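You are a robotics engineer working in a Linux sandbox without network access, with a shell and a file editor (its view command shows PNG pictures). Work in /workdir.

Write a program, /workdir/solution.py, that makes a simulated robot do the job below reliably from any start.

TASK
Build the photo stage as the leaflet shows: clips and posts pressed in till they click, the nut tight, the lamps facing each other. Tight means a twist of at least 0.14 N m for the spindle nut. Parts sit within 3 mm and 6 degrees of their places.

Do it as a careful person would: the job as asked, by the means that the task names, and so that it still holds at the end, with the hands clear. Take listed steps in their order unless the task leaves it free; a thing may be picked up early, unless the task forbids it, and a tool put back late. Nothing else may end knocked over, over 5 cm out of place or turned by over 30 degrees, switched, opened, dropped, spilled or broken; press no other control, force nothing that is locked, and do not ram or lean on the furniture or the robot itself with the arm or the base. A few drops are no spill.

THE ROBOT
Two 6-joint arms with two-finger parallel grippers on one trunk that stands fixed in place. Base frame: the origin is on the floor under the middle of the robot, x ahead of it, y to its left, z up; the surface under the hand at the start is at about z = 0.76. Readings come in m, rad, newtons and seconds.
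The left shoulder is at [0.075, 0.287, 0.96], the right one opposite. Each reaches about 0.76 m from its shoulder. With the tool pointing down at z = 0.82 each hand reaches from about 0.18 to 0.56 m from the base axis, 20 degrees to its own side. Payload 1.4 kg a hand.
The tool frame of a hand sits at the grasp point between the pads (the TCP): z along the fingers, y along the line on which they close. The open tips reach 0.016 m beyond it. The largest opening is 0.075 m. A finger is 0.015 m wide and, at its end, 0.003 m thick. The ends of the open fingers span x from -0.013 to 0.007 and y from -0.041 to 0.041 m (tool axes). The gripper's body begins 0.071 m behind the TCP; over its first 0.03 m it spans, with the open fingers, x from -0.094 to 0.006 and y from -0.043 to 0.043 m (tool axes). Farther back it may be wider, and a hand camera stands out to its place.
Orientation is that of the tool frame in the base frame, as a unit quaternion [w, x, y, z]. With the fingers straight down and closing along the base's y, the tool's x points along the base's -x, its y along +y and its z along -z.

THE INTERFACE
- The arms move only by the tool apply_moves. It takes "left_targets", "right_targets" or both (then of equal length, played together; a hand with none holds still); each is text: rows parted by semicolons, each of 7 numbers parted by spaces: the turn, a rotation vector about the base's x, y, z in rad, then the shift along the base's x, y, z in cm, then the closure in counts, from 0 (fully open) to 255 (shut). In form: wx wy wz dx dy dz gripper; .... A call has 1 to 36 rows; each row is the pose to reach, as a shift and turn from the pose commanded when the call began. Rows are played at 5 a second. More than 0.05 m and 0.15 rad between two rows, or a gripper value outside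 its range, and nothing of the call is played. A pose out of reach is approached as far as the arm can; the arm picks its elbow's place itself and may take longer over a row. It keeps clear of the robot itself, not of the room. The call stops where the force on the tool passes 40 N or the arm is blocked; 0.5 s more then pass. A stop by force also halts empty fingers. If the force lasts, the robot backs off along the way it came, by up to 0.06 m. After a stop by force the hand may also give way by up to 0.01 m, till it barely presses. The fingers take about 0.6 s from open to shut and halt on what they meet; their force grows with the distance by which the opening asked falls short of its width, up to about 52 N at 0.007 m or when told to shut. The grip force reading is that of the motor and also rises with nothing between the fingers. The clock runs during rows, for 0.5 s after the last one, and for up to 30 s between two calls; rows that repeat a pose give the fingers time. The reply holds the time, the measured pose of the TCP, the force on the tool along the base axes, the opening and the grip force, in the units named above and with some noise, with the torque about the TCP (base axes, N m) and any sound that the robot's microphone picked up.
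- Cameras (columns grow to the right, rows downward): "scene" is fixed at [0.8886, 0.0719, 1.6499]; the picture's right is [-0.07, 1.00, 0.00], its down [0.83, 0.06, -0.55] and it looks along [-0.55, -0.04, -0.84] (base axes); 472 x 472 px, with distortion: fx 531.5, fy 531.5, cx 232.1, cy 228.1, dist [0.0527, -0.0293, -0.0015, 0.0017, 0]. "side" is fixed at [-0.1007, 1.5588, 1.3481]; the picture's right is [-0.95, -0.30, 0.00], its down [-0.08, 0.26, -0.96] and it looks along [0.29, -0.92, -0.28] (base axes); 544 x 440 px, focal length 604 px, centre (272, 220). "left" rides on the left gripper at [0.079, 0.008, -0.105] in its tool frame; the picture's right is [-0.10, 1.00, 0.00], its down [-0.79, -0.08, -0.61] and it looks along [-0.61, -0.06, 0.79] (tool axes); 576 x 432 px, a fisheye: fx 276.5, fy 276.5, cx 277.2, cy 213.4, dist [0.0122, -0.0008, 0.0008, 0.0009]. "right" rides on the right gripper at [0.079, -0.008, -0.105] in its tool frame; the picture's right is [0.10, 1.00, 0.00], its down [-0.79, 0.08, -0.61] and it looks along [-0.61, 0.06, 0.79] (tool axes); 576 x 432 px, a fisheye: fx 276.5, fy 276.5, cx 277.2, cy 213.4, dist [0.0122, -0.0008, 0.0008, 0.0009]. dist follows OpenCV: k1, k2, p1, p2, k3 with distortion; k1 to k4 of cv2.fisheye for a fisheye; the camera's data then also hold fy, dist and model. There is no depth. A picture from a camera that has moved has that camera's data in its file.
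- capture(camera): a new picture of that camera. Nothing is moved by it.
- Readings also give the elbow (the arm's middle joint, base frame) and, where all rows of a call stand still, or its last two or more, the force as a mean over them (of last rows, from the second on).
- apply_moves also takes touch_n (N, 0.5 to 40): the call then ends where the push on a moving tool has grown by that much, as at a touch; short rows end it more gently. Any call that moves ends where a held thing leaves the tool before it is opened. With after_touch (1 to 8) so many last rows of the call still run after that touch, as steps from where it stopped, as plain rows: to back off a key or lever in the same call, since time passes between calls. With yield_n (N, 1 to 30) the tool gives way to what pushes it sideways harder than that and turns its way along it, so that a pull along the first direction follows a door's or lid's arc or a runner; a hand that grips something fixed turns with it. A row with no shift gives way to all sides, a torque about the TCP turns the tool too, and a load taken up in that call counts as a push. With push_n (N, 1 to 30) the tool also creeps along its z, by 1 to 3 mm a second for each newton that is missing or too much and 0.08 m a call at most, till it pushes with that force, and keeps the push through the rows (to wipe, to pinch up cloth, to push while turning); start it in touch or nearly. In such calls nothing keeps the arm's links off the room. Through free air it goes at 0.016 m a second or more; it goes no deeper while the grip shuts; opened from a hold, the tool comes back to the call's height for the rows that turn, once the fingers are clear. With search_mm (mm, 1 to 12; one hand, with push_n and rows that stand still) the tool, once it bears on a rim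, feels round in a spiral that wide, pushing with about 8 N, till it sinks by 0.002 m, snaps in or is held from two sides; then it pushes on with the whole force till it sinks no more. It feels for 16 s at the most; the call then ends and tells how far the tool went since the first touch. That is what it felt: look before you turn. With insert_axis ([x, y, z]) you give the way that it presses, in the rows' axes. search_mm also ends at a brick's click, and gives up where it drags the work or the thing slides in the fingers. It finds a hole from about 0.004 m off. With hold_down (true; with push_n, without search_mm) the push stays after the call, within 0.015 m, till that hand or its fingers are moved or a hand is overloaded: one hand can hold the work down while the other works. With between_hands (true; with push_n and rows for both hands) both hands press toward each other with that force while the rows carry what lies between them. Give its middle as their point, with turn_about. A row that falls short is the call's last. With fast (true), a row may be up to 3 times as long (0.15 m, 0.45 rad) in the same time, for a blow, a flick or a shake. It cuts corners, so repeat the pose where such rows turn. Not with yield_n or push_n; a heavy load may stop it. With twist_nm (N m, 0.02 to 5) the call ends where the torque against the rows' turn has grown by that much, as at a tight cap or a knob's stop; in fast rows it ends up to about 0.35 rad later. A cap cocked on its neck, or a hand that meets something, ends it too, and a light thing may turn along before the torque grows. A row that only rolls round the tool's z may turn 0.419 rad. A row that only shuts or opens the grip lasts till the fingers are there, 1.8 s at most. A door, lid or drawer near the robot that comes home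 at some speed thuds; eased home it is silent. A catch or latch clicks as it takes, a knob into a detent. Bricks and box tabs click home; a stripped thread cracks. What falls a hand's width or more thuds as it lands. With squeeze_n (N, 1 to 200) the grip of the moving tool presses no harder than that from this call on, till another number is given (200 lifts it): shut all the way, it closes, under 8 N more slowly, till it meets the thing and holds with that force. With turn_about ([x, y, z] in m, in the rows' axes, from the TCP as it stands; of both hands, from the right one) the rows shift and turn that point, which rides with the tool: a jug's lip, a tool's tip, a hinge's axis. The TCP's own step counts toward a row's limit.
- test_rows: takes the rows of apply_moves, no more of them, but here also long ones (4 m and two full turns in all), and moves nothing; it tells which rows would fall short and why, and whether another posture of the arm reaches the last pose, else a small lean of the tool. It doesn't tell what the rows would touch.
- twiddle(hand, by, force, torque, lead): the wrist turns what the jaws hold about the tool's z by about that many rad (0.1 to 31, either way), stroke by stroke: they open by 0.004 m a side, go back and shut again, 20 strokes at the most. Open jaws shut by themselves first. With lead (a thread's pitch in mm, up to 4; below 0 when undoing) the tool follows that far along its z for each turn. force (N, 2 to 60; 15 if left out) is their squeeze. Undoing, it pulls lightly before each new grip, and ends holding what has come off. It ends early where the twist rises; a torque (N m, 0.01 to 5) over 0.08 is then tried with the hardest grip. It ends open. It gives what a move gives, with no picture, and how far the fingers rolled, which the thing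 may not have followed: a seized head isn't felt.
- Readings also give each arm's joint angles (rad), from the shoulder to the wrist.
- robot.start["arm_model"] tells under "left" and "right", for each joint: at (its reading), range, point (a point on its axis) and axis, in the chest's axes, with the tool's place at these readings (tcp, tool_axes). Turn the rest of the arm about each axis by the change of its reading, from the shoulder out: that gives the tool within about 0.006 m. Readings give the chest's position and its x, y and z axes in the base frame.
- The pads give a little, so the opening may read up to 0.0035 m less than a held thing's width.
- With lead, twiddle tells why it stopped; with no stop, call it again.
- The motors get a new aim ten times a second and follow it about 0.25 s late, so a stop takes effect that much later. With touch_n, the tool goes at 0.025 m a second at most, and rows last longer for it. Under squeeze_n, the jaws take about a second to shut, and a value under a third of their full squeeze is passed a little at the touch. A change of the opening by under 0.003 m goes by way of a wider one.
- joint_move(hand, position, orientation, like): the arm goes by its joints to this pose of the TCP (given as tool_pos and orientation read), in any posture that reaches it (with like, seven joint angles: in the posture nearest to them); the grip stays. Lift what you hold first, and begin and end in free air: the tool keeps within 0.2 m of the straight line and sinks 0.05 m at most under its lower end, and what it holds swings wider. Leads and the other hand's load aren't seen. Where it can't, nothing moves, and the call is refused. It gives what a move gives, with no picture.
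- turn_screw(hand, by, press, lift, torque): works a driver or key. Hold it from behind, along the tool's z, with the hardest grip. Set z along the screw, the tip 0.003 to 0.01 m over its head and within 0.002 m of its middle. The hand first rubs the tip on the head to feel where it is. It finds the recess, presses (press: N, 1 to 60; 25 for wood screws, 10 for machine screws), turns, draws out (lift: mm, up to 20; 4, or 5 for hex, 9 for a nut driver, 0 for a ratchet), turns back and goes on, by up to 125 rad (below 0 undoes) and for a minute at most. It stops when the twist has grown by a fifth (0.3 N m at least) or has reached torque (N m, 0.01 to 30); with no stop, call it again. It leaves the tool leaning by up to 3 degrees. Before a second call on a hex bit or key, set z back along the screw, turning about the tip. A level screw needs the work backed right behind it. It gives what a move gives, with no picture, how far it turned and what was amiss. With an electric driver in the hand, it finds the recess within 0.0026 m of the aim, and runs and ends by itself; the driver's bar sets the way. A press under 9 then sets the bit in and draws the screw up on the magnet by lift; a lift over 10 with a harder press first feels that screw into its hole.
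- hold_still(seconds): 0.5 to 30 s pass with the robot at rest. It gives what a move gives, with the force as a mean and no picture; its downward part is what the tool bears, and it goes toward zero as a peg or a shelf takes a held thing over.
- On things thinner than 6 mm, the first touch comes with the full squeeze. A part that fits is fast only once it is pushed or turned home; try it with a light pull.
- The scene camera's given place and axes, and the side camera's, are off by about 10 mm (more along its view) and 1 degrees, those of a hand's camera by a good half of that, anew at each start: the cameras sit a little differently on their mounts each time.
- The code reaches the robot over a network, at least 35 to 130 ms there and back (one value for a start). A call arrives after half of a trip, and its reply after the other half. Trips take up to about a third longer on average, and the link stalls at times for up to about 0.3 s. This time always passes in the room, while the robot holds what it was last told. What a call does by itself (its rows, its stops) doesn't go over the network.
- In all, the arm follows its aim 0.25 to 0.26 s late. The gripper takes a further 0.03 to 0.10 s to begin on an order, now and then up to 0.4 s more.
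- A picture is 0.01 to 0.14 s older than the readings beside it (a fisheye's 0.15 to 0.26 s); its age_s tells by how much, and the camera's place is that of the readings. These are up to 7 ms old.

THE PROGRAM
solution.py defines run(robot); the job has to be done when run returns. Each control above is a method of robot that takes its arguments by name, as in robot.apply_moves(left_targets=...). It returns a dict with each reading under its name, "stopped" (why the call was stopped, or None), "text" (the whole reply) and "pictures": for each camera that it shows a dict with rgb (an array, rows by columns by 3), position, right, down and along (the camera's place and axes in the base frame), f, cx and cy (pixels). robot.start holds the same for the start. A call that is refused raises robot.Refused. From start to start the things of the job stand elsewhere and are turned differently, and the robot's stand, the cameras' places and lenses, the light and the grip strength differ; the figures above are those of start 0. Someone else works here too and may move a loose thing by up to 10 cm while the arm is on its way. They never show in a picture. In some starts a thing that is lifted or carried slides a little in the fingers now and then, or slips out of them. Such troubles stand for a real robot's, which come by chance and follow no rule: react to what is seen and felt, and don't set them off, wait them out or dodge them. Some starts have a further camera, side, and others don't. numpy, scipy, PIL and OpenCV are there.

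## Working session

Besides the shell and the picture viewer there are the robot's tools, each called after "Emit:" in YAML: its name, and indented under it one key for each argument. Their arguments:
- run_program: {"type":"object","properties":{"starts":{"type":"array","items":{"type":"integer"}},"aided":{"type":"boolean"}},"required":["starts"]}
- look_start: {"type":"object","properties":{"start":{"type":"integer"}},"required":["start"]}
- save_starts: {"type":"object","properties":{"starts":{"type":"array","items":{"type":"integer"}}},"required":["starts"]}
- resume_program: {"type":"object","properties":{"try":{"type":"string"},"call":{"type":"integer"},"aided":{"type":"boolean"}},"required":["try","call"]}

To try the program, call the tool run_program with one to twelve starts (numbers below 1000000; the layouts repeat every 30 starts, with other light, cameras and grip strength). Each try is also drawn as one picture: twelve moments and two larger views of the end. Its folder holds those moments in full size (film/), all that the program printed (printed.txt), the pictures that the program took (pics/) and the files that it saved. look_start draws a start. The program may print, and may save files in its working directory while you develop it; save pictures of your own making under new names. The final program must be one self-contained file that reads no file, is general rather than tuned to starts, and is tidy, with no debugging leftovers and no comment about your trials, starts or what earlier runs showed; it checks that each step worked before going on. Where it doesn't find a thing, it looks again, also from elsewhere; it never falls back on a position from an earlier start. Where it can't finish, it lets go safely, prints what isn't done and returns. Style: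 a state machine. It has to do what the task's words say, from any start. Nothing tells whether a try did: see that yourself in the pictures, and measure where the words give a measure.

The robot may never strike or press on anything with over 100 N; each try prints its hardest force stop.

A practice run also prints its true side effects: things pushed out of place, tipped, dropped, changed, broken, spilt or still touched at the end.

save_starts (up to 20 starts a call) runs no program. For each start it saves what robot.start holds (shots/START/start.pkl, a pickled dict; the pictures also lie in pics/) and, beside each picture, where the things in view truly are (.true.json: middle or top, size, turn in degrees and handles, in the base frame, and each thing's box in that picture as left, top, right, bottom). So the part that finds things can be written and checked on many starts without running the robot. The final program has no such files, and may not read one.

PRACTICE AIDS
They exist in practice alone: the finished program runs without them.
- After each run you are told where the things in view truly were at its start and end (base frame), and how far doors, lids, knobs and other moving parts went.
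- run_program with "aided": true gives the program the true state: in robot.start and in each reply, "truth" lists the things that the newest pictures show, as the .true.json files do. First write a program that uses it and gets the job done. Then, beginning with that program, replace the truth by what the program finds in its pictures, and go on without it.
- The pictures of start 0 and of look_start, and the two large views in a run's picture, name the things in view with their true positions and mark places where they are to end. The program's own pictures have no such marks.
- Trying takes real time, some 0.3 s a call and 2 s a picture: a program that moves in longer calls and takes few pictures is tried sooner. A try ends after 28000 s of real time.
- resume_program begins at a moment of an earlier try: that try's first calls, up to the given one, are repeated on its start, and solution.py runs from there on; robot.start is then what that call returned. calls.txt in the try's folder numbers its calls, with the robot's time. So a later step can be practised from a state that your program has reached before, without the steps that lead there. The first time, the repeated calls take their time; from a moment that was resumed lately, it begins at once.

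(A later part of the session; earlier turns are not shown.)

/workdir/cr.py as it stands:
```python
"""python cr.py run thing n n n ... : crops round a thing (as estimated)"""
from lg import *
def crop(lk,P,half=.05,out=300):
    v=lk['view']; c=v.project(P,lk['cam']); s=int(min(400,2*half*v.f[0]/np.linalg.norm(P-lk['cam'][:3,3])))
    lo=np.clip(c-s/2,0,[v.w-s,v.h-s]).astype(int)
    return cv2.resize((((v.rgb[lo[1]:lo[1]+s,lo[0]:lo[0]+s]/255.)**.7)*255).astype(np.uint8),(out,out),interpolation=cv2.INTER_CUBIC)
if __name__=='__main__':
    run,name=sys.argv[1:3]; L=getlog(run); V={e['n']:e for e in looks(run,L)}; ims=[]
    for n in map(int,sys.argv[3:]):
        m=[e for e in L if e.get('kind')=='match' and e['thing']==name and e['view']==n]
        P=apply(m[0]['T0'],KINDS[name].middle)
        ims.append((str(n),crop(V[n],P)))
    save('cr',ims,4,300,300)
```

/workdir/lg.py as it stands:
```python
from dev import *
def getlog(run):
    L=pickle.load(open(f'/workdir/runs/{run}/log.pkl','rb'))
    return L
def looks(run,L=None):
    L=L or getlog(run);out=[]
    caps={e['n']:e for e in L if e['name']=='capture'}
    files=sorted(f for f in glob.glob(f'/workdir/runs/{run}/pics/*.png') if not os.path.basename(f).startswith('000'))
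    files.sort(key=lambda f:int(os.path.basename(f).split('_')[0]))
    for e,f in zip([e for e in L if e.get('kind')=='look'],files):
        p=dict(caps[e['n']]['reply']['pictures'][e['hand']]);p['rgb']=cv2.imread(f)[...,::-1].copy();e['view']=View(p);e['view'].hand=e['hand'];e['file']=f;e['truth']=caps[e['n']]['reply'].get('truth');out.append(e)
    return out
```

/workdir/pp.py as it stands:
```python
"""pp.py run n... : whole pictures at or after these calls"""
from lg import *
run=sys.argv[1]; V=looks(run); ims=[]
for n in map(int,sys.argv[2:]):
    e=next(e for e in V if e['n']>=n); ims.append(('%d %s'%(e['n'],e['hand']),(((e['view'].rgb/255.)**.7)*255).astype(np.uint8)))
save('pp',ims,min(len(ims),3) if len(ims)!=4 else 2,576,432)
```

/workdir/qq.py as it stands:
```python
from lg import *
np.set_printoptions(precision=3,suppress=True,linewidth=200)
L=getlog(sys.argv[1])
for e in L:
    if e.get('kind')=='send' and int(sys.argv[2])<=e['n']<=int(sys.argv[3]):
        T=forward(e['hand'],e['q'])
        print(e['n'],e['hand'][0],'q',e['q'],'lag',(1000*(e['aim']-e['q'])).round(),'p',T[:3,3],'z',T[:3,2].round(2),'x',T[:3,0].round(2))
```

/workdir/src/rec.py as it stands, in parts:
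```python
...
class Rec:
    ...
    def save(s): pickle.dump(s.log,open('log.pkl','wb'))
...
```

```bash
cd /workdir && sed -n 1293,1335p runs/017_start47/trace.txt | cut -c1-200; ./py qq.py 017_start47 814 826 | cut -c1-170; ./py pp.py 017_start47 816 830 833 837
```

```text
813 1608 == finishing orange filter wall 3060 cpu 83 mem 241
813 1608 [813] fault (left lamp) -> None 
813 1608 == choosing orange filter wall 3060 cpu 83 mem 241
813 1608 == planning blue filter wall 3060 cpu 83 mem 241
813 1608 [813] plan ([0.4375 0.0166 0.8506],blue filter,None) -> Plan(Opt(right 0.10 w10 z[ 0.4321  0.0108 -0.9018] at [ 0.4583 -0.0921  0.7657]), seat, Opt(right 0.37 w10 z[ 0.4393  0.0052 -0.8983] a
813 1608 == taking blue filter wall 3060 cpu 83 mem 241
813 1608   [813] way_to (right,[ 0.5157  0.5338  1.6273  0.564  -0.2244 -0.4927],0.0751,True) -> ([0.5968 0.8189 1.0159 0.608  0.8833 0.5273],[0.5927 0.7967 1.047  0.6134 0.827  0.4755],[0.5861 0.7616
816 1615   look right pic 102
816 1615     match blue  q 0.89 n 98 s 1.32 [0.5 0.1 0.3] [-0.1 -0.   0.1]
816 1615     match blue loose q 0.90 n 102 s 1.33 [0.6 0.3 0.3] [-0.6  0.   0.4]
818 1621   [817] reach (right,[ 0.4547 -0.093   0.8188]) -> 0.00167 | off deg [0.5 0.5 0.9] mm [  20.7 -108.7  -84.9] strain [0.  0.  0.1 0.  0.  0. ]
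820 1624   [818] close_on (blue,right,Grasp) -> True width 9.0 of 9.7
820 1624 [813] grip (blue,Opt(right 0.10 w10 z[ 0.4321  0.0108 -0.9018] at [ 0.4583 -0.0921  0.7657])) -> True 
821 1628 == planning blue filter wall 3087 cpu 84 mem 241
821 1628 [821] plan ([0.4375 0.0166 0.8506],blue filter,Grasp) -> Plan(Opt(right 0.00 w10 z[ 0.43    0.0162 -0.9027] at [ 0.4573 -0.0935  0.8106]), seat, Opt(right 0.31 w10 z[ 0.4425  0.0052 -0.8967] 
821 1628 == seating blue filter wall 3087 cpu 84 mem 241
821 1628     [821] way_to (left,[ 0.6466 -0.1536  1.6803  1.1327 -0.0016 -0.0676],0.0231,False) -> ([-0.4037 -0.1278  2.3214 -0.0519  0.3261  0.2443],[-0.3877 -0.1282  2.3117 -0.0339  0.3212  0.2395],
822 1634   [821] park (left) -> None 
822 1634   [822] way_to (right,[ 0.7365  0.6909  0.9104  1.1381 -0.3167 -0.7168],0.009,True) -> ([ 0.5013  0.5049  1.6248  0.5888 -0.213  -0.4801],[ 0.5013  0.4519  1.6248  0.6419 -0.213  -0.4801],[ 0
823 1636 STOP stopped in row 10 (right hand): the held thing left the tool; the commanded pose is now the measured one []
824 1637 [821] insert (blue filter) RAISED Lost('the blue has left the right hand')
824 1637 TROUBLE the blue has left the right hand
824 1637 == retreating blue filter wall 3097 cpu 84 mem 241
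827 1640 == planning blue filter wall 3099 cpu 84 mem 241
827 1640 == seeking blue filter wall 3099 cpu 84 mem 241
827 1640   [827] park (left) -> None 
827 1640   [827] way_to (right,[ 0.3093  0.5878  1.1641  1.3225  0.1284 -0.1586],0.075,True) -> ([ 0.5298  0.4213  1.5044  0.818  -0.2138 -0.4996],[ 0.505   0.4401  1.4661  0.8748 -0.1752 -0.4612],[ 0
830 1643   look right pic 103
830 1643     match base  q 0.69 n 179 s 0.53 [0.2 0.1 0.1] [-0.5 -0.8  0.1]
830 1643   [830] park (left) -> None 
830 1643   [830] way_to (right,[ 0.521   0.6467  1.0752  1.1013 -0.2298 -0.0235],0.075,True) -> ([ 0.3202  0.594   1.1551  1.3098  0.1069 -0.1463],[ 0.3596  0.6043  1.1394  1.2689  0.0409 -0.1222],[ 0
833 1647   look right pic 104
833 1647     match base  q 0.88 n 253 s 0.66 [-0.1  0.1  0.2] [-0.9 -0.9  0.1]
833 1647   [833] park (left) -> None 
833 1647   [833] way_to (right,[ 0.4641  0.6925  0.9539  1.3741  0.3034 -0.169 ],0.075,True) -> ([ 0.5164  0.6513  1.065   1.1228 -0.1914 -0.0337],[ 0.5062  0.6594  1.0432  1.1721 -0.0943 -0.0603],[ 0
837 1651   look right pic 105
837 1651     match base  q 0.69 n 218 s 0.49 [ 0.  -0.   0.2] [0.2 0.5 0.5]
837 1651   found blue 0.79 [ 0.5076 -0.0873  0.7726] z [ 0.993  -0.0872  0.0793] x [ 0.0759 -0.0422 -0.9962]
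837 1651 [827] seek (blue,[0.4375 0.0166 0.8506]) -> None 
837 1651 == planning blue filter wall 3127 cpu 85 mem 241
837 1651 [837] plan ([0.4376 0.0161 0.8506],blue filter,None) RAISED Trouble('no way to bring the blue filter to its place')
837 1651 TROUBLE no way to bring the blue filter to its place
837 1651 == retreating blue filter wall 3128 cpu 86 mem 241
814 r q [ 0.513  0.534  1.635  0.564 -0.221 -0.494] lag [ -5.  27.   6. -17. -20. -12.] p [ 0.461 -0.093  0.863] z [ 0.45 -0.   -0.9 ] x [-0.89  0.03 -0.45]
815 r q [ 0.513  0.534  1.635  0.562 -0.221 -0.494] lag [ -5.  27.   5. -15. -20. -12.] p [ 0.461 -0.093  0.863] z [ 0.45 -0.   -0.89] x [-0.89  0.03 -0.45]
817 r q [ 0.513  0.536  1.635  0.562 -0.227 -0.494] lag [ -5.  25.   5. -16. -14. -12.] p [ 0.461 -0.094  0.862] z [ 0.45 -0.01 -0.89] x [-0.89  0.03 -0.45]
818 r q [ 0.504  0.602  1.712  0.408 -0.22  -0.485] lag [ -7.  26.  16. -20.  19.   8.] p [ 0.464 -0.095  0.82 ] z [ 0.45  0.   -0.89] x [-0.89  0.03 -0.45]
819 r q [ 0.504  0.602  1.714  0.405 -0.214 -0.482] lag [ -6.  27.  14. -17.  13.   5.] p [ 0.464 -0.095  0.82 ] z [ 0.45  0.01 -0.89] x [-0.89  0.03 -0.45]
820 r q [ 0.504  0.602  1.714  0.405 -0.214 -0.482] lag [ -6.  27.  14. -17.  13.   5.] p [ 0.464 -0.095  0.82 ] z [ 0.45  0.01 -0.89] x [-0.89  0.03 -0.45]
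821 r q [ 0.502  0.529  1.627  0.565 -0.214 -0.482] lag [ -5. -32. -21.  12.  13.   5.] p [ 0.465 -0.095  0.867] z [ 0.45  0.01 -0.89] x [-0.89  0.03 -0.45]
822 l q [ 0.642 -0.156  1.678  1.13  -0.002 -0.066] lag [ 12. -22. -22.  23. -22. -17.] p [0.295 0.479 1.06 ] z [ 0.38  0.28 -0.88] x [-0.75 -0.47 -0.47]
824 r q [ 0.539  0.415  1.518  0.798 -0.227 -0.513] lag [-1. -1. -0.  7.  0. -2.] p [ 0.444 -0.089  0.935] z [ 0.45  0.01 -0.89] x [-0.89  0.02 -0.45]
826 l q [ 0.641 -0.157  1.68   1.128  0.002 -0.065] lag [ 1.  0. -0.  0. -2. -0.] p [0.295 0.479 1.06 ] z [ 0.38  0.28 -0.88] x [-0.74 -0.47 -0.47]
```

```bash
cd /workdir && cat src/parts.py
```

```text
# ---------------------------------------------------------------- the gripper

@functools.lru_cache(None)
def finger_solids(width):
    """The fingers and the gripper's body in the tool frame; the width is in mm."""
    side = [(6.3, 0, 16), (-6, 0, 16), (6.3, 2.6, 16), (-6, 2.6, 16), (6.3, 8.5, -14), (6.3, 2, -50),
            (6.3, 25, -50), (6.3, 26, -70), (6.3, 4, -70), (-75, 4, -62), (-75, 20, -70)]
    fingers = [Hull('finger', [(x, s * (width / 2 + y), z) for x, y, z in side]) for s in (-1, 1)]
    return fingers + [box('finger', (-94, 8), (-46, 46), (-170, -68), drawn=False)]


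class FingerOutline(Outline):
    """The edges of the fingers, which the hand's own camera always sees from the same side."""
    EDGES = [((-15.9, 0, 4), (-46.1, 1.93, -30), 1, 16), ((6.2, 3.14, 13), (6.05, 5.94, -2), -1, 9),
             ((6.33, 8.57, -14), (6.3, 21.14, -44), -1, 18), ((6.3, 1, 15.65), (6.3, 2, 15.65), -1, 3)]

    def __init__(self, view, cam, width, T, others=()):
        P, D = [], []
        for s in (-1, 1):
            for a, b, way, n in self.EDGES:
                a, b = (np.array(v) / 1000 * [1, s, 1] + [0, s * width / 2, 0] for v in (a, b))
                P.append(np.linspace(a, b, n))
                D.append(np.tile(unit(b - a) * way * s, (n, 1)))
        self.P, self.D = np.concatenate(P), np.concatenate(D)
        self.axis, self.weight = np.tile(unit([1, 1, 1]), (len(self.P), 1)), np.ones(len(self.P))
        self.view, self.cam, self.side = view, cam, np.zeros(len(self.P))


# ---------------------------------------------------------------- the kit
# Shapes are in mm. A part's frame lies in the middle of its underside, z up; a lamp shines along its x.
# The frames of the base and the board lie in the middle of their tops, x to the back, y to the left.

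TABLE, BOARD, BASE_TOP = 0.760, 0.766, 0.788
SPINDLE = (-12, 0)
POST_SOCKETS = ((-45, 100), (-45, -100))
CLIP_SOCKETS = ((65.7, 55.9), (65.7, -55.9))


def base_solids():
    solids = [box('plate', (-84.5, 84.5), (-119.2, 119.2), (-22, 0)), Disc('steel', 3.8, 0, 36.6, SPINDLE)]
    for (px, py), (x, y) in zip(POST_SOCKETS, CLIP_SOCKETS):
        solids += [Disc('white', 9.36, 0, 0.05, (px, py)), Disc('black', 5.18, 0, 0.1, (px, py)),
                   box('white', (x - 9.69, x + 9.69), (y - 12.48, y + 12.48), (0, 0.05)),
                   box('black', (x - 5.05, x + 5.05), (y - 8.29, y + 8.29), (0, 0.1))]
    return solids


def board_solids():
    leaflet = [(x, y, z) for y in (-220, 220) for x, z in ((245, -6), (385, 260), (400, -6))]
    return [box('board', (-160, 160), (-320, 320), (-6, 0)), box('wood', (8, 62), (-293, -165), (0, 14)),
            box('wood', (90, 134), (-308, -150), (0, 16)), box('wood', (-35, 145), (279, 307), (0, 16)),
            Hull('white', leaflet)]


def clip_solids():
    jaws = [prism('yellow', [(1.84 * s, 16.8), (10 * s, 16.8), (10 * s, 34), (3.7 * s, 34), (1.84 * s, 28)], (-12, 12))
            for s in (-1, 1)]
    return [box('yellow', (-12, 12), (-10, 10), (11, 16.8)), box('yellow', (-8, 8), (-5, 5), (0, 11))] + jaws


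def lamp_solids():
    solids = [box('slate', (-18, 11), (-23, 23), (0, 36)), box('slate', (11, 18), (-23, 23), (0, 2.9)),
              box('lens', (11, 11.1), (-15, 15), (5, 33.2)), Disc('black', 4.28, -0.05, 0)]
    for s in (-1, 1):
        solids += [box('slate', (11, 16.15), (20.1 * s, 23 * s), (2.9, 36)),
                   box('slate', (16.15, 18), (14.6 * s, 23 * s), (2.9, 36))]
    return solids


class Mark:
    """Spots on one face of a part that differ from the plain surface beside them: by being yellower, or by a step
    in brightness that is steeper than the surface's own shading. A row holds a spot and two plain points (mm)."""

    def __init__(self, normal, rows, step):
        self.normal, self.points, self.step = np.array(normal), np.reshape(rows, (-1, 3)) / 1000, step

    def evidence(self, view, T, bodies):
        """Up to 1 where the mark shows at the pose T, down to -1 where it ought to and does not."""
        P, eye = apply(T, self.points), view.cam[:3, 3]
        uv, rays = view.project(P, view.cam), unit(P - eye)
        facing = np.clip((-rays[0] @ T[:3, :3] @ self.normal - 0.25) / 0.3, 0, 1)
        if not facing:
            return 0.0
        seen = view.inside(uv) & (cast(bodies, eye, rays)[0] > np.linalg.norm(P - eye, axis=1) - 0.002)
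        seen = seen.reshape(-1, 3).all(1)
        if not seen.any():
            return 0.0
        rgb = view.sample(uv).reshape(-1, 3, 3)[seen]
        level = rgb.max(2) + 10
        yellow, steps = (rgb[..., 0] - rgb[..., 2]) / level, np.abs(np.diff(np.log(level)))
        contrast = np.maximum((yellow[:, 0] - yellow[:, 1]) / 0.3, (steps[:, 0] - steps[:, 1]) / self.step)
        return facing * seen.mean() * (2 * np.clip(np.percentile(contrast, 60), 0, 1) - 1)


# the lens, the slot on top, and the hole underneath
LAMP_MARKS = [Mark((1, 0, 0), [[(11.2, y, z)] + [(18, np.copysign(19, y), z)] * 2
                               for y in range(-11, 12, 5) for z in range(9, 31, 5)], np.inf),
              Mark((0, 0, 1), [[(x, y, 36) for x in (13.6, 8, 3)] for y in (-18.5, -17, -15.5, -8, 0, 8, 15.5, 17, 18.5)], 0.4),
              Mark((0, 0, -1), [[r * rz(k * np.pi / 4)[:, 0] for r in (1.5, 7, 11)] for k in range(8)], 0.33)]


def filter_solids(paint):
    return [box(paint, (-1.65, 1.65), (-19.1, 19.1), (0, 37.4)), box(paint, (-4.83, 4.83), (-18.7, 18.7), (37.4, 51))]


class Hold:
    """Where pads may go on a part: the point between them, the axis they close along and the width there,
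    how far beyond the TCP that point lies, the lowest level for a fingertip, and a cost."""

    def __init__(self, point, axis, width, depth=8, floor=None, cost=0.0):
        self.point, self.axis, self.cost = np.array(point) / 1000, axis, cost
        self.width, self.depth, self.floor = width / 1000, depth / 1000, None if floor is None else floor / 1000


class Kind:
    """A sort of thing: its shape, in how many turns about z it is the same, its holds, the ways it can lie,
    marks that tell its faces apart, and how far its outline between the fingers is to be trusted."""

    def __init__(self, solids, turns=1, holds=(), rests=(), marks=(), trust=1.0):
        self.solids, self.holds, self.round, self.marks, self.trust = solids, holds, turns > 4, marks, trust
        self.turns = [pose(rz(2 * np.pi * i / turns)) for i in range(turns)]
        self.skin = skin(solids)
        self.middle = (self.skin.min(0) + self.skin.max(0)) / 2
        self.size = np.linalg.norm(self.skin - self.middle, axis=1).max()
        self.rests = [pose(R, -R @ self.middle * [1, 1, 0] - UP * (self.skin @ R[2]).min()) for R in rests]

    def marking(self, view, T, others):
        """How well a picture bears out the marks at the pose T."""
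        return sum(mark.evidence(view, T, view.hands + others + [(self.solids, T)]) for mark in self.marks)


UPRIGHT, ON_SIDE, ON_FACE, ON_HEAD = np.eye(3), rx(np.pi / 2), ry(np.pi / 2), rx(np.pi)
FILTER_HOLDS = [Hold((0, 0, 45), 'x', 9.66, 9), Hold((0, 0, 45), 'y', 37.4, 9, cost=0.3),
                Hold((0, 11, 45), 'x', 9.66, 10, cost=0.5), Hold((0, -11, 45), 'x', 9.66, 10, cost=0.5),
                Hold((0, 0, 14), 'y', 38.2, 14, cost=1.0)]
KINDS = {
    'base': Kind(base_solids()),
    'board': Kind(board_solids()),
    'ring': Kind([Disc('steel', 26, 0, 10), Disc('blue', 21.2, 10, 10.03), Disc('white', 12.1, 10, 10.06),
                  Disc('black', 4.9, 10, 10.09)], 24, [Hold((0, 0, 0), 'y', 52, 12.5, 0.3)], [UPRIGHT]),
    'platter': Kind([Disc('white', 60, 0, 5), Disc('white', 18, 5, 17), Disc('black', 4.45, 17, 17.05)], 24,
                    [Hold((0, 0, 0), 'y', 36, 12, 5.3)], [UPRIGHT]),
    'nut': Kind([Disc('brass', 13, 0, 12), Disc('bore', 4.5, 12, 12.05)], 24, [Hold((0, 0, 0), 'y', 26, 12, 0.3)],
                [UPRIGHT]),
    'plinth': Kind([Disc('red', 27, 0, 33), Disc('black', 18.4, -0.05, 0)], 24, [Hold((0, 0, 20), 'y', 54, 7)],
                   [UPRIGHT, ON_HEAD]),
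    'post': Kind([Disc('steel', *size) for size in ((6.8, 13.3, 73.3), (4.9, 1.3, 13.3), (3.8, 0, 1.3), (3.9, 73.3, 84.7))], 24,
                 [Hold((0, 0, 50), 'y', 14, 6), Hold((0, 0, 65), 'y', 14, 7, cost=0.2),
                  Hold((0, 0, 35), 'y', 14, 7, cost=0.1), Hold((0, 0, 43), 'y', 14, 14, cost=1.0)], [ON_FACE], trust=0.25),
    'clip': Kind(clip_solids(), 2,
                 [Hold((0, 0, 26), 'x', 24, 8), Hold((0, 0, 26), 'y', 20, 8, cost=0.2),
                  Hold((0, 0, 27), 'x', 24, 12, cost=0.4), Hold((0, 0, 27), 'y', 20, 12, cost=0.5),
                  Hold((0, 0, 16), 'x', 24, 12, cost=0.6), Hold((0, 0, 16), 'y', 20, 12, cost=0.6),
                  Hold((0, 0, 17), 'z', 34, 12, cost=0.9)], [UPRIGHT, ON_SIDE, ON_FACE, ON_HEAD]),
    'lamp': Kind(lamp_solids(), 1, [Hold((-2, 0, 21), 'y', 46, 6), Hold((-4, 0, 18), 'z', 36, 8, cost=1.0),
                                    Hold((0, 17, 22), 'x', 36, 7, cost=2.3), Hold((0, -17, 22), 'x', 36, 7, cost=2.3)],
                 [UPRIGHT, ON_SIDE, ON_SIDE.T, ON_FACE, ON_FACE.T, ON_HEAD], LAMP_MARKS),
    'orange': Kind(filter_solids('orange'), 2, FILTER_HOLDS, [ry(1.49)]),
    'blue': Kind(filter_solids('blue'), 2, FILTER_HOLDS, [ry(1.49)]),
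    'backdrop': Kind([box('green', (-85, 85), (-1.5, 1.5), (0, 120))], 2,
                     [Hold((x, 0, 103), 'y', 3, 4, cost=abs(x) / 100) for x in (0, -35, 35, -68, 68)]),
}
```

```bash
cd /workdir && cat > x2.py <<'E'
from cr import *
run=sys.argv[1]; P=np.array(eval(sys.argv[2])); L=getlog(run); V={e['n']:e for e in looks(run,L)}
ims=[]
for n in map(int,sys.argv[3:]):
    n=min(V,key=lambda k:abs(k-n)); ims.append((str(n),crop(V[n],P,0.06)))
    t=[t for t in V[n]['truth'] if 'blue f' in t['name']]; print(n,t)
save('cr',ims,4,300,300)
E
./py x2.py 017_start47 '[0.5,-0.09,0.78]' 816 830 833 837 1003 1014 1019 1024; sed -n 1568,1596p runs/017_start47/trace.txt | cut -c1-220; cat u1.py
```

```text
816 [{'name': 'blue filter', 'centre': [0.467, -0.096, 0.791], 'size': [0.01, 0.038, 0.051], 'yaw': -90.0, 'tilt': 0, 'foot_top_z': [0.766, 0.817]}]
830 [{'name': 'blue filter', 'centre': [0.502, -0.104, 0.798], 'size': [0.01, 0.038, 0.051], 'yaw': -95.0, 'tilt': 126, 'foot_top_z': [0.768, 0.828]}]
833 [{'name': 'blue filter', 'centre': [0.502, -0.104, 0.798], 'size': [0.01, 0.038, 0.051], 'yaw': -95.0, 'tilt': 126, 'foot_top_z': [0.768, 0.828]}]
837 [{'name': 'blue filter', 'centre': [0.502, -0.104, 0.798], 'size': [0.01, 0.038, 0.051], 'yaw': -95.0, 'tilt': 126, 'foot_top_z': [0.768, 0.828]}]
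1002 [{'name': 'blue filter', 'centre': [0.502, -0.104, 0.798], 'size': [0.01, 0.038, 0.051], 'yaw': -95.0, 'tilt': 126, 'foot_top_z': [0.768, 0.828]}]
1019 [{'name': 'blue filter', 'centre': [0.502, -0.085, 0.798], 'size': [0.01, 0.038, 0.051], 'yaw': -93.0, 'tilt': 133, 'foot_top_z': [0.767, 0.83]}]
1019 [{'name': 'blue filter', 'centre': [0.502, -0.085, 0.798], 'size': [0.01, 0.038, 0.051], 'yaw': -93.0, 'tilt': 133, 'foot_top_z': [0.767, 0.83]}]
1025 [{'name': 'blue filter', 'centre': [0.502, -0.085, 0.798], 'size': [0.01, 0.038, 0.051], 'yaw': -93.0, 'tilt': 133, 'foot_top_z': [0.767, 0.83]}]
999 1957     found blue 0.78 [ 0.5027 -0.0871  0.7705] z [-0.9959  0.0348  0.0835] x [-0.082   0.043  -0.9957]
999 1957   [978] find_all ((),((blue,[0.4372 0.0163 0.8507])),0.8,0.06) -> None 
999 1957 [946] seek (blue,[0.4372 0.0163 0.8507]) -> None 
999 1957 == planning blue filter wall 3701 cpu 121 mem 241
999 1957 [999] plan ([0.4373 0.0163 0.8507],blue filter,None) -> Plan(Opt(right 2.58 w40 z[ 0.2588  0.     -0.9659] rough at [ 0.5281 -0.088   0.7683]), board, Opt(right 2.99 w40 z[-0.1818  0.19   -0.9648] rough at [ 0.2
999 1957 == taking blue filter wall 3702 cpu 122 mem 241
999 1957   [999] way_to (right,[ 0.4426  0.894   1.1161  0.876  -0.1298 -0.4627],0.075,True) -> ([-0.6577 -0.1238  1.6747  1.1787 -0.0037  0.0207],[-0.6424 -0.1096  1.6669  1.1745 -0.0054  0.014 ],[-0.6171 -0.0863  1.654
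1002 1968   look right pic 153
1002 1968     match blue  q 0.67 n 30 s 0.92 [-0.8 -0.7 -2.6] [ 0.1 -0.8  1.7]
1002 1968     match blue loose q 0.61 n 41 s 0.65 [-6.8  7.5 -1.2] [ 3.3 -1.2 -0.2]
1008 1976   [1003] reach (right,[ 0.4995 -0.0865  0.7858]) -> 0.002907 | off deg [-67.4 -64.1  66.1] mm [  90.9 -105.   -80.9] strain [ 0.01  0.51  0.6  -0.31  0.   -0.04]
1010 1981   [1008] close_on (blue,right,Grasp) -> False width 9.3 of 39.8
1011 1982 [999] grip (blue,Opt(right 2.58 w40 z[ 0.2588  0.     -0.9659] rough at [ 0.5281 -0.088   0.7683])) RAISED Trouble('the right hand did not get the blue')
1011 1982 TROUBLE the right hand did not get the blue
1011 1982 == retreating blue filter wall 3760 cpu 123 mem 241
1013 1987 == planning blue filter wall 3773 cpu 123 mem 241
1013 1987 [1013] plan ([0.4373 0.0163 0.8507],blue filter,None) -> Plan(Opt(left 2.76 w42 z[ 0.5736 -0.     -0.8192] rough at [ 0.5282 -0.0887  0.7698]), board, Opt(left 0.85 w42 z[-0.0746 -0.5573 -0.827 ] rough at [ 0.3
1013 1987 == taking blue filter wall 3774 cpu 124 mem 241
1013 1987     [1013] way_to (right,[-0.6524 -0.1305  1.6695  1.1897 -0.0048  0.0238],0.0613,False) -> ([ 0.4556  0.896   1.1123  0.8981 -0.1549 -0.5145],[ 0.4401  0.8817  1.1201  0.9021 -0.1528 -0.507 ],[ 0.4147  0.8581 
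1014 1994   [1013] park (right) -> None 
1014 1994   [1014] way_to (left,[-0.8131  1.0678  0.8374  0.6919  0.4184  0.7002],0.075,True) -> ([ 0.5483  0.3598  1.387   1.3198 -0.1056  0.1282],[ 0.5372  0.3601  1.3816  1.3168 -0.1084  0.1315],[ 0.5187  0.3606  1.37
1019 2010   look left pic 154
1019 2010     match blue  q 0.66 n 43 s 0.76 [-2.6  4.   4. ] [ 5.9 -6.5 -1.5]
1019 2010     match blue loose q 0.51 n 29 s 0.61 [-0.4 -0.1  4. ] [-0.4 -6.3  0.9]
1019 2010 [1013] grip (blue,Opt(left 2.76 w42 z[ 0.5736 -0.     -0.8192] rough at [ 0.5282 -0.0887  0.7698])) -> False 
1019 2010 == planning blue filter wall 3800 cpu 124 mem 241
1019 2010 [1019] plan ([0.4372 0.0163 0.8507],blue filter,None) RAISED Trouble('no way to bring the blue filter to its place')
1019 2010 TROUBLE no way to bring the blue filter to its place
1019 2010 == retreating blue filter wall 3801 cpu 126 mem 241
from lg import *
run=sys.argv[1]; L=getlog(run); last={}
for e in L:
    for t in (e.get('reply') or {}).get('truth') or []:
        if any(w in t['name'] for w in sys.argv[2:]):
            p=np.r_[t['centre'],t['tilt']/1000]; seen=last.setdefault(t['name'],[])
            if all(np.abs(q-p).max()>0.004 for q in seen) and p[2]<.83: print(e['n'],t['name'],t['centre'],t['yaw'],t['tilt']); seen.append(p)
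```

View /workdir/v/cr.png

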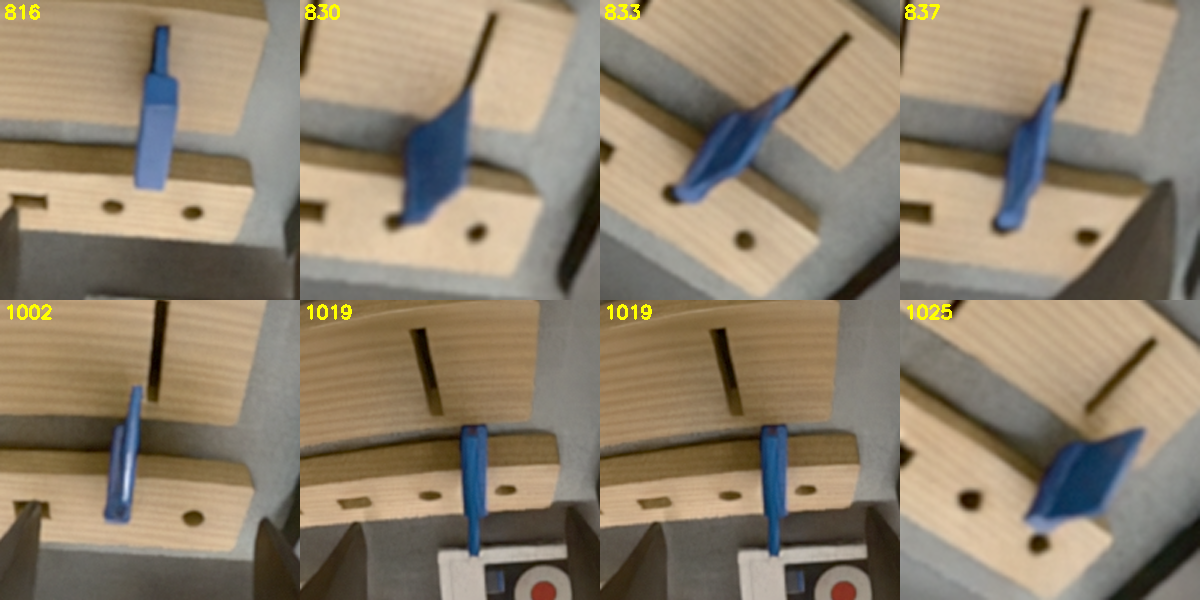

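```bash
cd /workdir && cat js.py sub.py build.sh py; cat src/fit.py | sed -n 120,315p; grep -h "TROUBLE" runs/01[3-7]_*/trace.txt | sed 's/^[0-9]* [0-9]* //; s/left\|right/X/g' | sort | uniq -c | sort -rn
```

```text
"""job(run,n): the job as frozen at the last state before call n"""
from lg import *
src=open('/workdir/src/rec.py').read()
import io,zlib
REC=[type('R',(),{'start':{}})()]
exec(src[src.index('class Thawer'):src.index('RESUME=')])
def job_at(L,n):
    e=[e for e in L if e.get('kind')=='state' and e['n']<=n][-1]
    return thaw(e['job'])[0]
def sub(f,a,b):
    f='/workdir/src/'+f+'.py'
    s=open(f).read(); assert s.count(a)==1,(f,a,s.count(a)); open(f,'w').write(s.replace(a,b))
#!/bin/bash
cd /workdir/src; cat kin.py cam.py fit.py parts.py arm.py world.py find.py ground.py room.py plan.py seats.py body.py survey.py search.py skills.py fitter.py job.py $(for f in "$@"; do echo $f.py; done) > ../solution.py; cd ..; python -c "import solution"
#!/bin/bash
cd /workdir; OMP_NUM_THREADS=1 PYTHONPATH=/workdir:$PYTHONPATH python "$@"
    return np.concatenate(P + [s.corners for s in solids if isinstance(s, Hull)])


def cast(bodies, eye, rays):
    """Distance, paint, normal and body of what the rays meet first; a body is (solids, pose)."""
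    n = len(rays)
    dist, paint, normal, which = np.full(n, np.inf), np.full(n, -1), np.zeros((n, 3)), np.full(n, -1)
    for i, (solids, T) in enumerate(bodies):
        o = (eye - T[:3, 3]) @ T[:3, :3]
        c = np.array([s.middle for s in solids]) - o
        within = (c @ T[:3, :3].T @ rays.T) ** 2 > ((c * c).sum(1) - [s.size ** 2 for s in solids])[:, None]
        for s, near in zip(solids, map(np.flatnonzero, within)):
            if len(near):
                t, nrm = s.hit(o, rays[near] @ T[:3, :3])
                first = t < dist[near]
                k = near[first]
                dist[k], paint[k], normal[k], which[k] = t[first], s.paint, nrm[first] @ T[:3, :3].T, i
    return dist, paint, normal, which


class Outline:
    """Points on the edges of a shape that a camera sees, and the colour step to be expected at each."""

    def __init__(self, view, cam, solids, T, others=(), spacing=2.5, limit=420):
        eye = apply(inv(T), cam[:3, 3])
        step = spacing * max(np.linalg.norm(eye - solids[0].middle), 0.06) / view.f[0]
        self.P, self.D = np.hsplit(np.concatenate([s.lines(eye, step) for s in solids]), 2)
        self.axis = np.zeros_like(self.P)
        self.weight, self.side = np.ones(len(self.P)), np.zeros(len(self.P))
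        self.view, self.cam, self.paint = view, cam, PAINT_NAMES[solids[0].paint]
        self.keep(view.inside(self.at(T)[0], 5))
        if not len(self.P):
            return
        uv, n = self.at(T)
        reach = np.linalg.norm(self.P - eye, axis=1)
        offsets = np.array([-0.4, 0.4, -2.5, 2.5])[:, None, None]
        rays = view.bearing((uv + offsets * n).reshape(-1, 2)) @ cam[:3, :3].T
        dist, paint, normal, which = (v.reshape((4, len(uv)) + v.shape[1:])
                                      for v in cast([(solids, T)] + list(others), cam[:3, 3], rays))
        seen = (dist[:2].min(0) > reach - 0.0045) & (which[:2] == 0).any(0)
        seen &= ~((which[2:] > 0) & (dist[2:] < reach - 0.002)).any(0)
        turn = (normal[0] * normal[1]).sum(1)
        with np.errstate(invalid='ignore'):
            crease = (paint[0] == paint[1]) & ((turn < 0.6) | (np.abs(dist[0] - dist[1]) > 0.005) & (turn < 0.9))
        a, b = paint[0], paint[1]
        both = (a >= 0) & (b >= 0)
        contrast = PAINT_RGB[b] - PAINT_RGB[a]
        lone = PAINT_AXIS[b] * (b >= 0)[:, None] - PAINT_AXIS[a] * (a >= 0)[:, None]
        sure = both & (np.linalg.norm(contrast, axis=1) > 110)
        vague = (a == BORE) | (b == BORE)
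        self.axis = np.where(sure[:, None], unit(contrast), unit(lone)) * ~vague[:, None]
        self.weight = np.where(crease | vague, 0.4, 1.0)
        if self.paint in TINTS:
            self.side = np.diff(1.0 * (paint[2:] == solids[0].paint), axis=0)[0] * ~vague
        self.keep(seen & (crease | (a != b)))
        if len(self.P) > limit:
            self.keep(np.linspace(0, len(self.P) - 1, limit).astype(int))

    def keep(self, k):
        self.P, self.D, self.axis, self.weight, self.side = (v[k] for v in (self.P, self.D, self.axis, self.weight, self.side))

    def at(self, T):
        """Pixels and picture normals of the points."""
        M = inv(self.cam) @ T
        uv = self.view.lens(apply(M, self.P))
        d = unit(self.view.lens(apply(M, self.P + 1e-4 * self.D)) - uv)
        return uv, np.c_[-d[:, 1], d[:, 0]]

    def slopes(self, T):
        """Pixel shifts for a turn about the shape's origin and for a shift."""
        lever, into = self.P @ T[:3, :3].T, inv(self.cam)
        moves = np.concatenate([np.cross(np.eye(3)[:, None], lever), np.repeat(np.eye(3)[:, None], len(lever), 1)])
        at = lever + T[:3, 3]
        return (self.view.lens(apply(into, at + 1e-5 * moves)) - self.view.lens(apply(into, at))).transpose(1, 2, 0) / 1e-5

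    def strength(self, g):
        """How well colour gradients (..., point, colour) agree with the expected steps."""
        along = np.einsum('...pc,pc->...p', g, self.axis.astype(g.dtype))
        return np.where(self.axis.any(1), along, 0.8 * np.sqrt(np.einsum('...c,...c->...', g, g)))

    def filling(self, at, n):
        """How well the shape's colour lies within the points (..., point, pixel) and not beyond them, up to 1."""
        if not self.side.any():
            return 0.0
        inner, outer = (self.view.sample(at + k * n, tint(self.view, self.paint)) for k in (2.5, -2.5))
        return (inner - outer) @ self.side / np.abs(self.side).sum()


@functools.lru_cache(8)
def tint(view, paint):
    """How much each pixel is of a paint's colour, from 0 to 1."""
    hue, sat, level = cv2.split(cv2.cvtColor(cv2.GaussianBlur(colours(view), (0, 0), 0.7) / 255, cv2.COLOR_RGB2HSV))
    if paint in TINTS:
        low, high, least = TINTS[paint]
        off = np.abs(hue - (low + high) / 2)
        parts = ((high - low) / 2 - np.minimum(off, 360 - off)) / 5 + 0.5, (sat - least) / 0.15 + 0.5, level / 0.08 - 1
    else:
        level /= np.percentile(level[::3, ::3], 98)
        parts = {'white': ((0.38 - sat) / 0.1, (level - 0.62) / 0.15),
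                 'grey': ((0.45 - sat) / 0.12, (0.95 - level) / 0.15)}[paint]
    return np.prod(np.clip(parts, 0, 1), axis=0)


def edge_score(s):
    return np.maximum(s / (np.abs(s) + 0.05), -0.2)


def sweep(line, T, cov, tries=2500):
    """The pose within the spread at which the outline lies best on the picture's edges, and its score."""
    few = copy.copy(line)
    few.keep(np.linspace(0, len(line.P) - 1, min(len(line.P), 140)).astype(int))
    uv, n = few.at(T)
    J = few.slopes(T)
    w, V = np.linalg.eigh(cov)
    root = V * np.sqrt(np.maximum(w, 0))
    A = J @ root
    w, V = np.linalg.eigh(np.einsum('nia,nib->ab', A, A) / len(uv))
    pixels, V = np.sqrt(np.maximum(w[::-1][:4], 1e-9)), V[:, ::-1][:, :4]
    pitch = 1.3
    while np.prod(2 * np.floor(2.5 * pixels / pitch) + 1) > tries:
        pitch *= 1.08
    axes = [np.arange(-k, k + 1) * pitch / p for p, k in zip(pixels, np.floor(2.5 * pixels / pitch))]
    grid = np.stack(np.meshgrid(*axes), -1).reshape(-1, 4)
    steps = grid @ (root @ V).T
    at, n = (uv + (steps @ J.reshape(-1, 6).T).reshape(len(steps), -1, 2)).astype(np.float32), n.astype(np.float32)
    gx, gy = (line.view.sample(at, g) * np.repeat(k[:, None], 3, 1) for g, k in zip(gradients(line.view), n.T))
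    score = edge_score(few.strength(gx + gy)) @ few.weight / few.weight.sum()
    score += 0.7 * few.filling(at, n)
    best = np.argmax(score - 0.006 * (grid ** 2).sum(1))
    return nudged(T, steps[best]), score[best]


def find_edges(line, T, reach):
    """Along each normal: the offset of the nearest fitting edge, and its strength."""
    uv, n = line.at(T)
    t = np.arange(-reach - 2.0, reach + 2.01, 0.5)
    at = uv + t[:, None, None] * n
    side = np.c_[n[:, 1], -n[:, 0]] * 0.8
    profile = sum(line.view.sample(at + k * side) for k in (-1, 0, 1)) / 3
    g = (profile[3:-1] - profile[1:-3]) * 0.34 + (profile[4:] - profile[:-4]) * 0.33
    s = line.strength(g) / (functools.reduce(np.maximum, profile.T).mean(1) + 20)
    t = t[2:-2]
    peak = (s[1:-1] >= s[:-2]) & (s[1:-1] > s[2:])
    k = 1 + np.argmax(np.where(peak, s[1:-1], 0) * np.exp(-0.5 * (t[1:-1, None] / (0.7 * reach)) ** 2), axis=0)
    i = np.arange(len(uv))
    a, b, c = s[k - 1, i], s[k, i], s[k + 1, i]
    found = peak[k - 1, i] & (b > 0.012)
    return t[k] + np.clip(0.25 * (a - c) / np.minimum(a - 2 * b + c, -1e-9), -0.5, 0.5), b * found


class Match:
    """A fitted pose, the information that the picture gave on it, and how well the outline is borne out."""

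    def __init__(self, T, info=None, quality=0.0, count=0, score=0.0, line=None):
        self.T, self.quality, self.count, self.score, self.line = T, quality, count, score, line
        self.info = np.zeros((6, 6)) if info is None else info
        self.pull = np.zeros(6)

    def merit(self):
        return self.score * self.count ** 0.25

    def beats(self, other, factor, margin):
        """Whether it scores clearly more than another, and not just because less of its outline is in sight."""
        return self.score > factor * other.score + margin and self.count > other.count + 8


def fit(view, cam, solids, T0, cov, others=(), start=None, search=1.0, outline=Outline):
    """Fits a shape's outline to a picture, beginning at T0 with the spread cov, of which a share is searched first."""
    T = T0 if start is None else start
    prior = np.linalg.inv(cov + 1e-12 * np.eye(6))
    line = outline(view, cam, solids, T, others)
    if len(line.P) < 10:
        return Match(T)
    if search:
        T = sweep(line, T, search * cov)[0]
    for i, reach in enumerate((4, 3, 3, 2, 2, 2)):
        if i in (0, 3):
            line = outline(view, cam, solids, T, others)
            if len(line.P) < 10:
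                return Match(T)
        d, s = find_edges(line, T, reach)
        J = np.einsum('ni,nia->na', line.at(T)[1], line.slopes(T))
        base = line.weight * np.minimum(s / 0.08, 1) / 0.35 ** 2 / np.sqrt(max(1, len(d) / 12))
        e, away = np.zeros(6), offset(T, T0)
        for _ in range(5):
            w = base / (1 + ((d - J @ e) / (0.3 * reach)) ** 2) ** 2
            info = (J * w[:, None]).T @ J
            e = np.linalg.solve(info + prior, J.T @ (w * d) - prior @ away)
        T = nudged(T, e)
    left = d - J @ e
    good = (s > 0.02) & (np.abs(left) < 1.0)
    match = Match(T, info, good @ line.weight / line.weight.sum(), int(good.sum()),
                  (edge_score(s) * np.exp(-0.5 * (left / 0.8) ** 2)) @ line.weight / line.weight.sum(), line)
    match.score += 0.7 * line.filling(*line.at(T))
    match.pull = J.T @ (w * left) + info @ offset(T, T0)
    return match
     19 TROUBLE the X hand did not get the lamp
     12 TROUBLE the X hand did not get the clip
     11 TROUBLE the clip is not where it was
     10 TROUBLE the X hand has met something on its way
      7 TROUBLE the lamp is not where it was
      6 TROUBLE the X hand was stopped on its way
      5 TROUBLE the X lamp does not go into its seat
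      4 TROUBLE the bearing ring has swung round in the fingers
      4 TROUBLE the base is not to be seen
      3 TROUBLE the blue is not where it was
      3 TROUBLE out of reach of the X hand
      2 TROUBLE the ring is not where it was
      2 TROUBLE the lamp is not the way round that it seemed
      2 TROUBLE the blue is not to be found
      2 TROUBLE the blue has X the X hand
      2 TROUBLE the X post does not go into its seat
      2 TROUBLE the X hand did not get the blue
      2 TROUBLE no way to bring the spindle nut to its place
      2 TROUBLE no way to bring the blue filter to its place
      2 TROUBLE no way to bring the X lamp to its place
      1 TROUBLE the platter is not where it was
      1 TROUBLE the platter has X the X hand
      1 TROUBLE the nut has X the X hand
      1 TROUBLE the X post has swung round in the fingers
      1 TROUBLE the X post cannot be lined up with its seat
      1 TROUBLE the X hand did not get the backdrop
```

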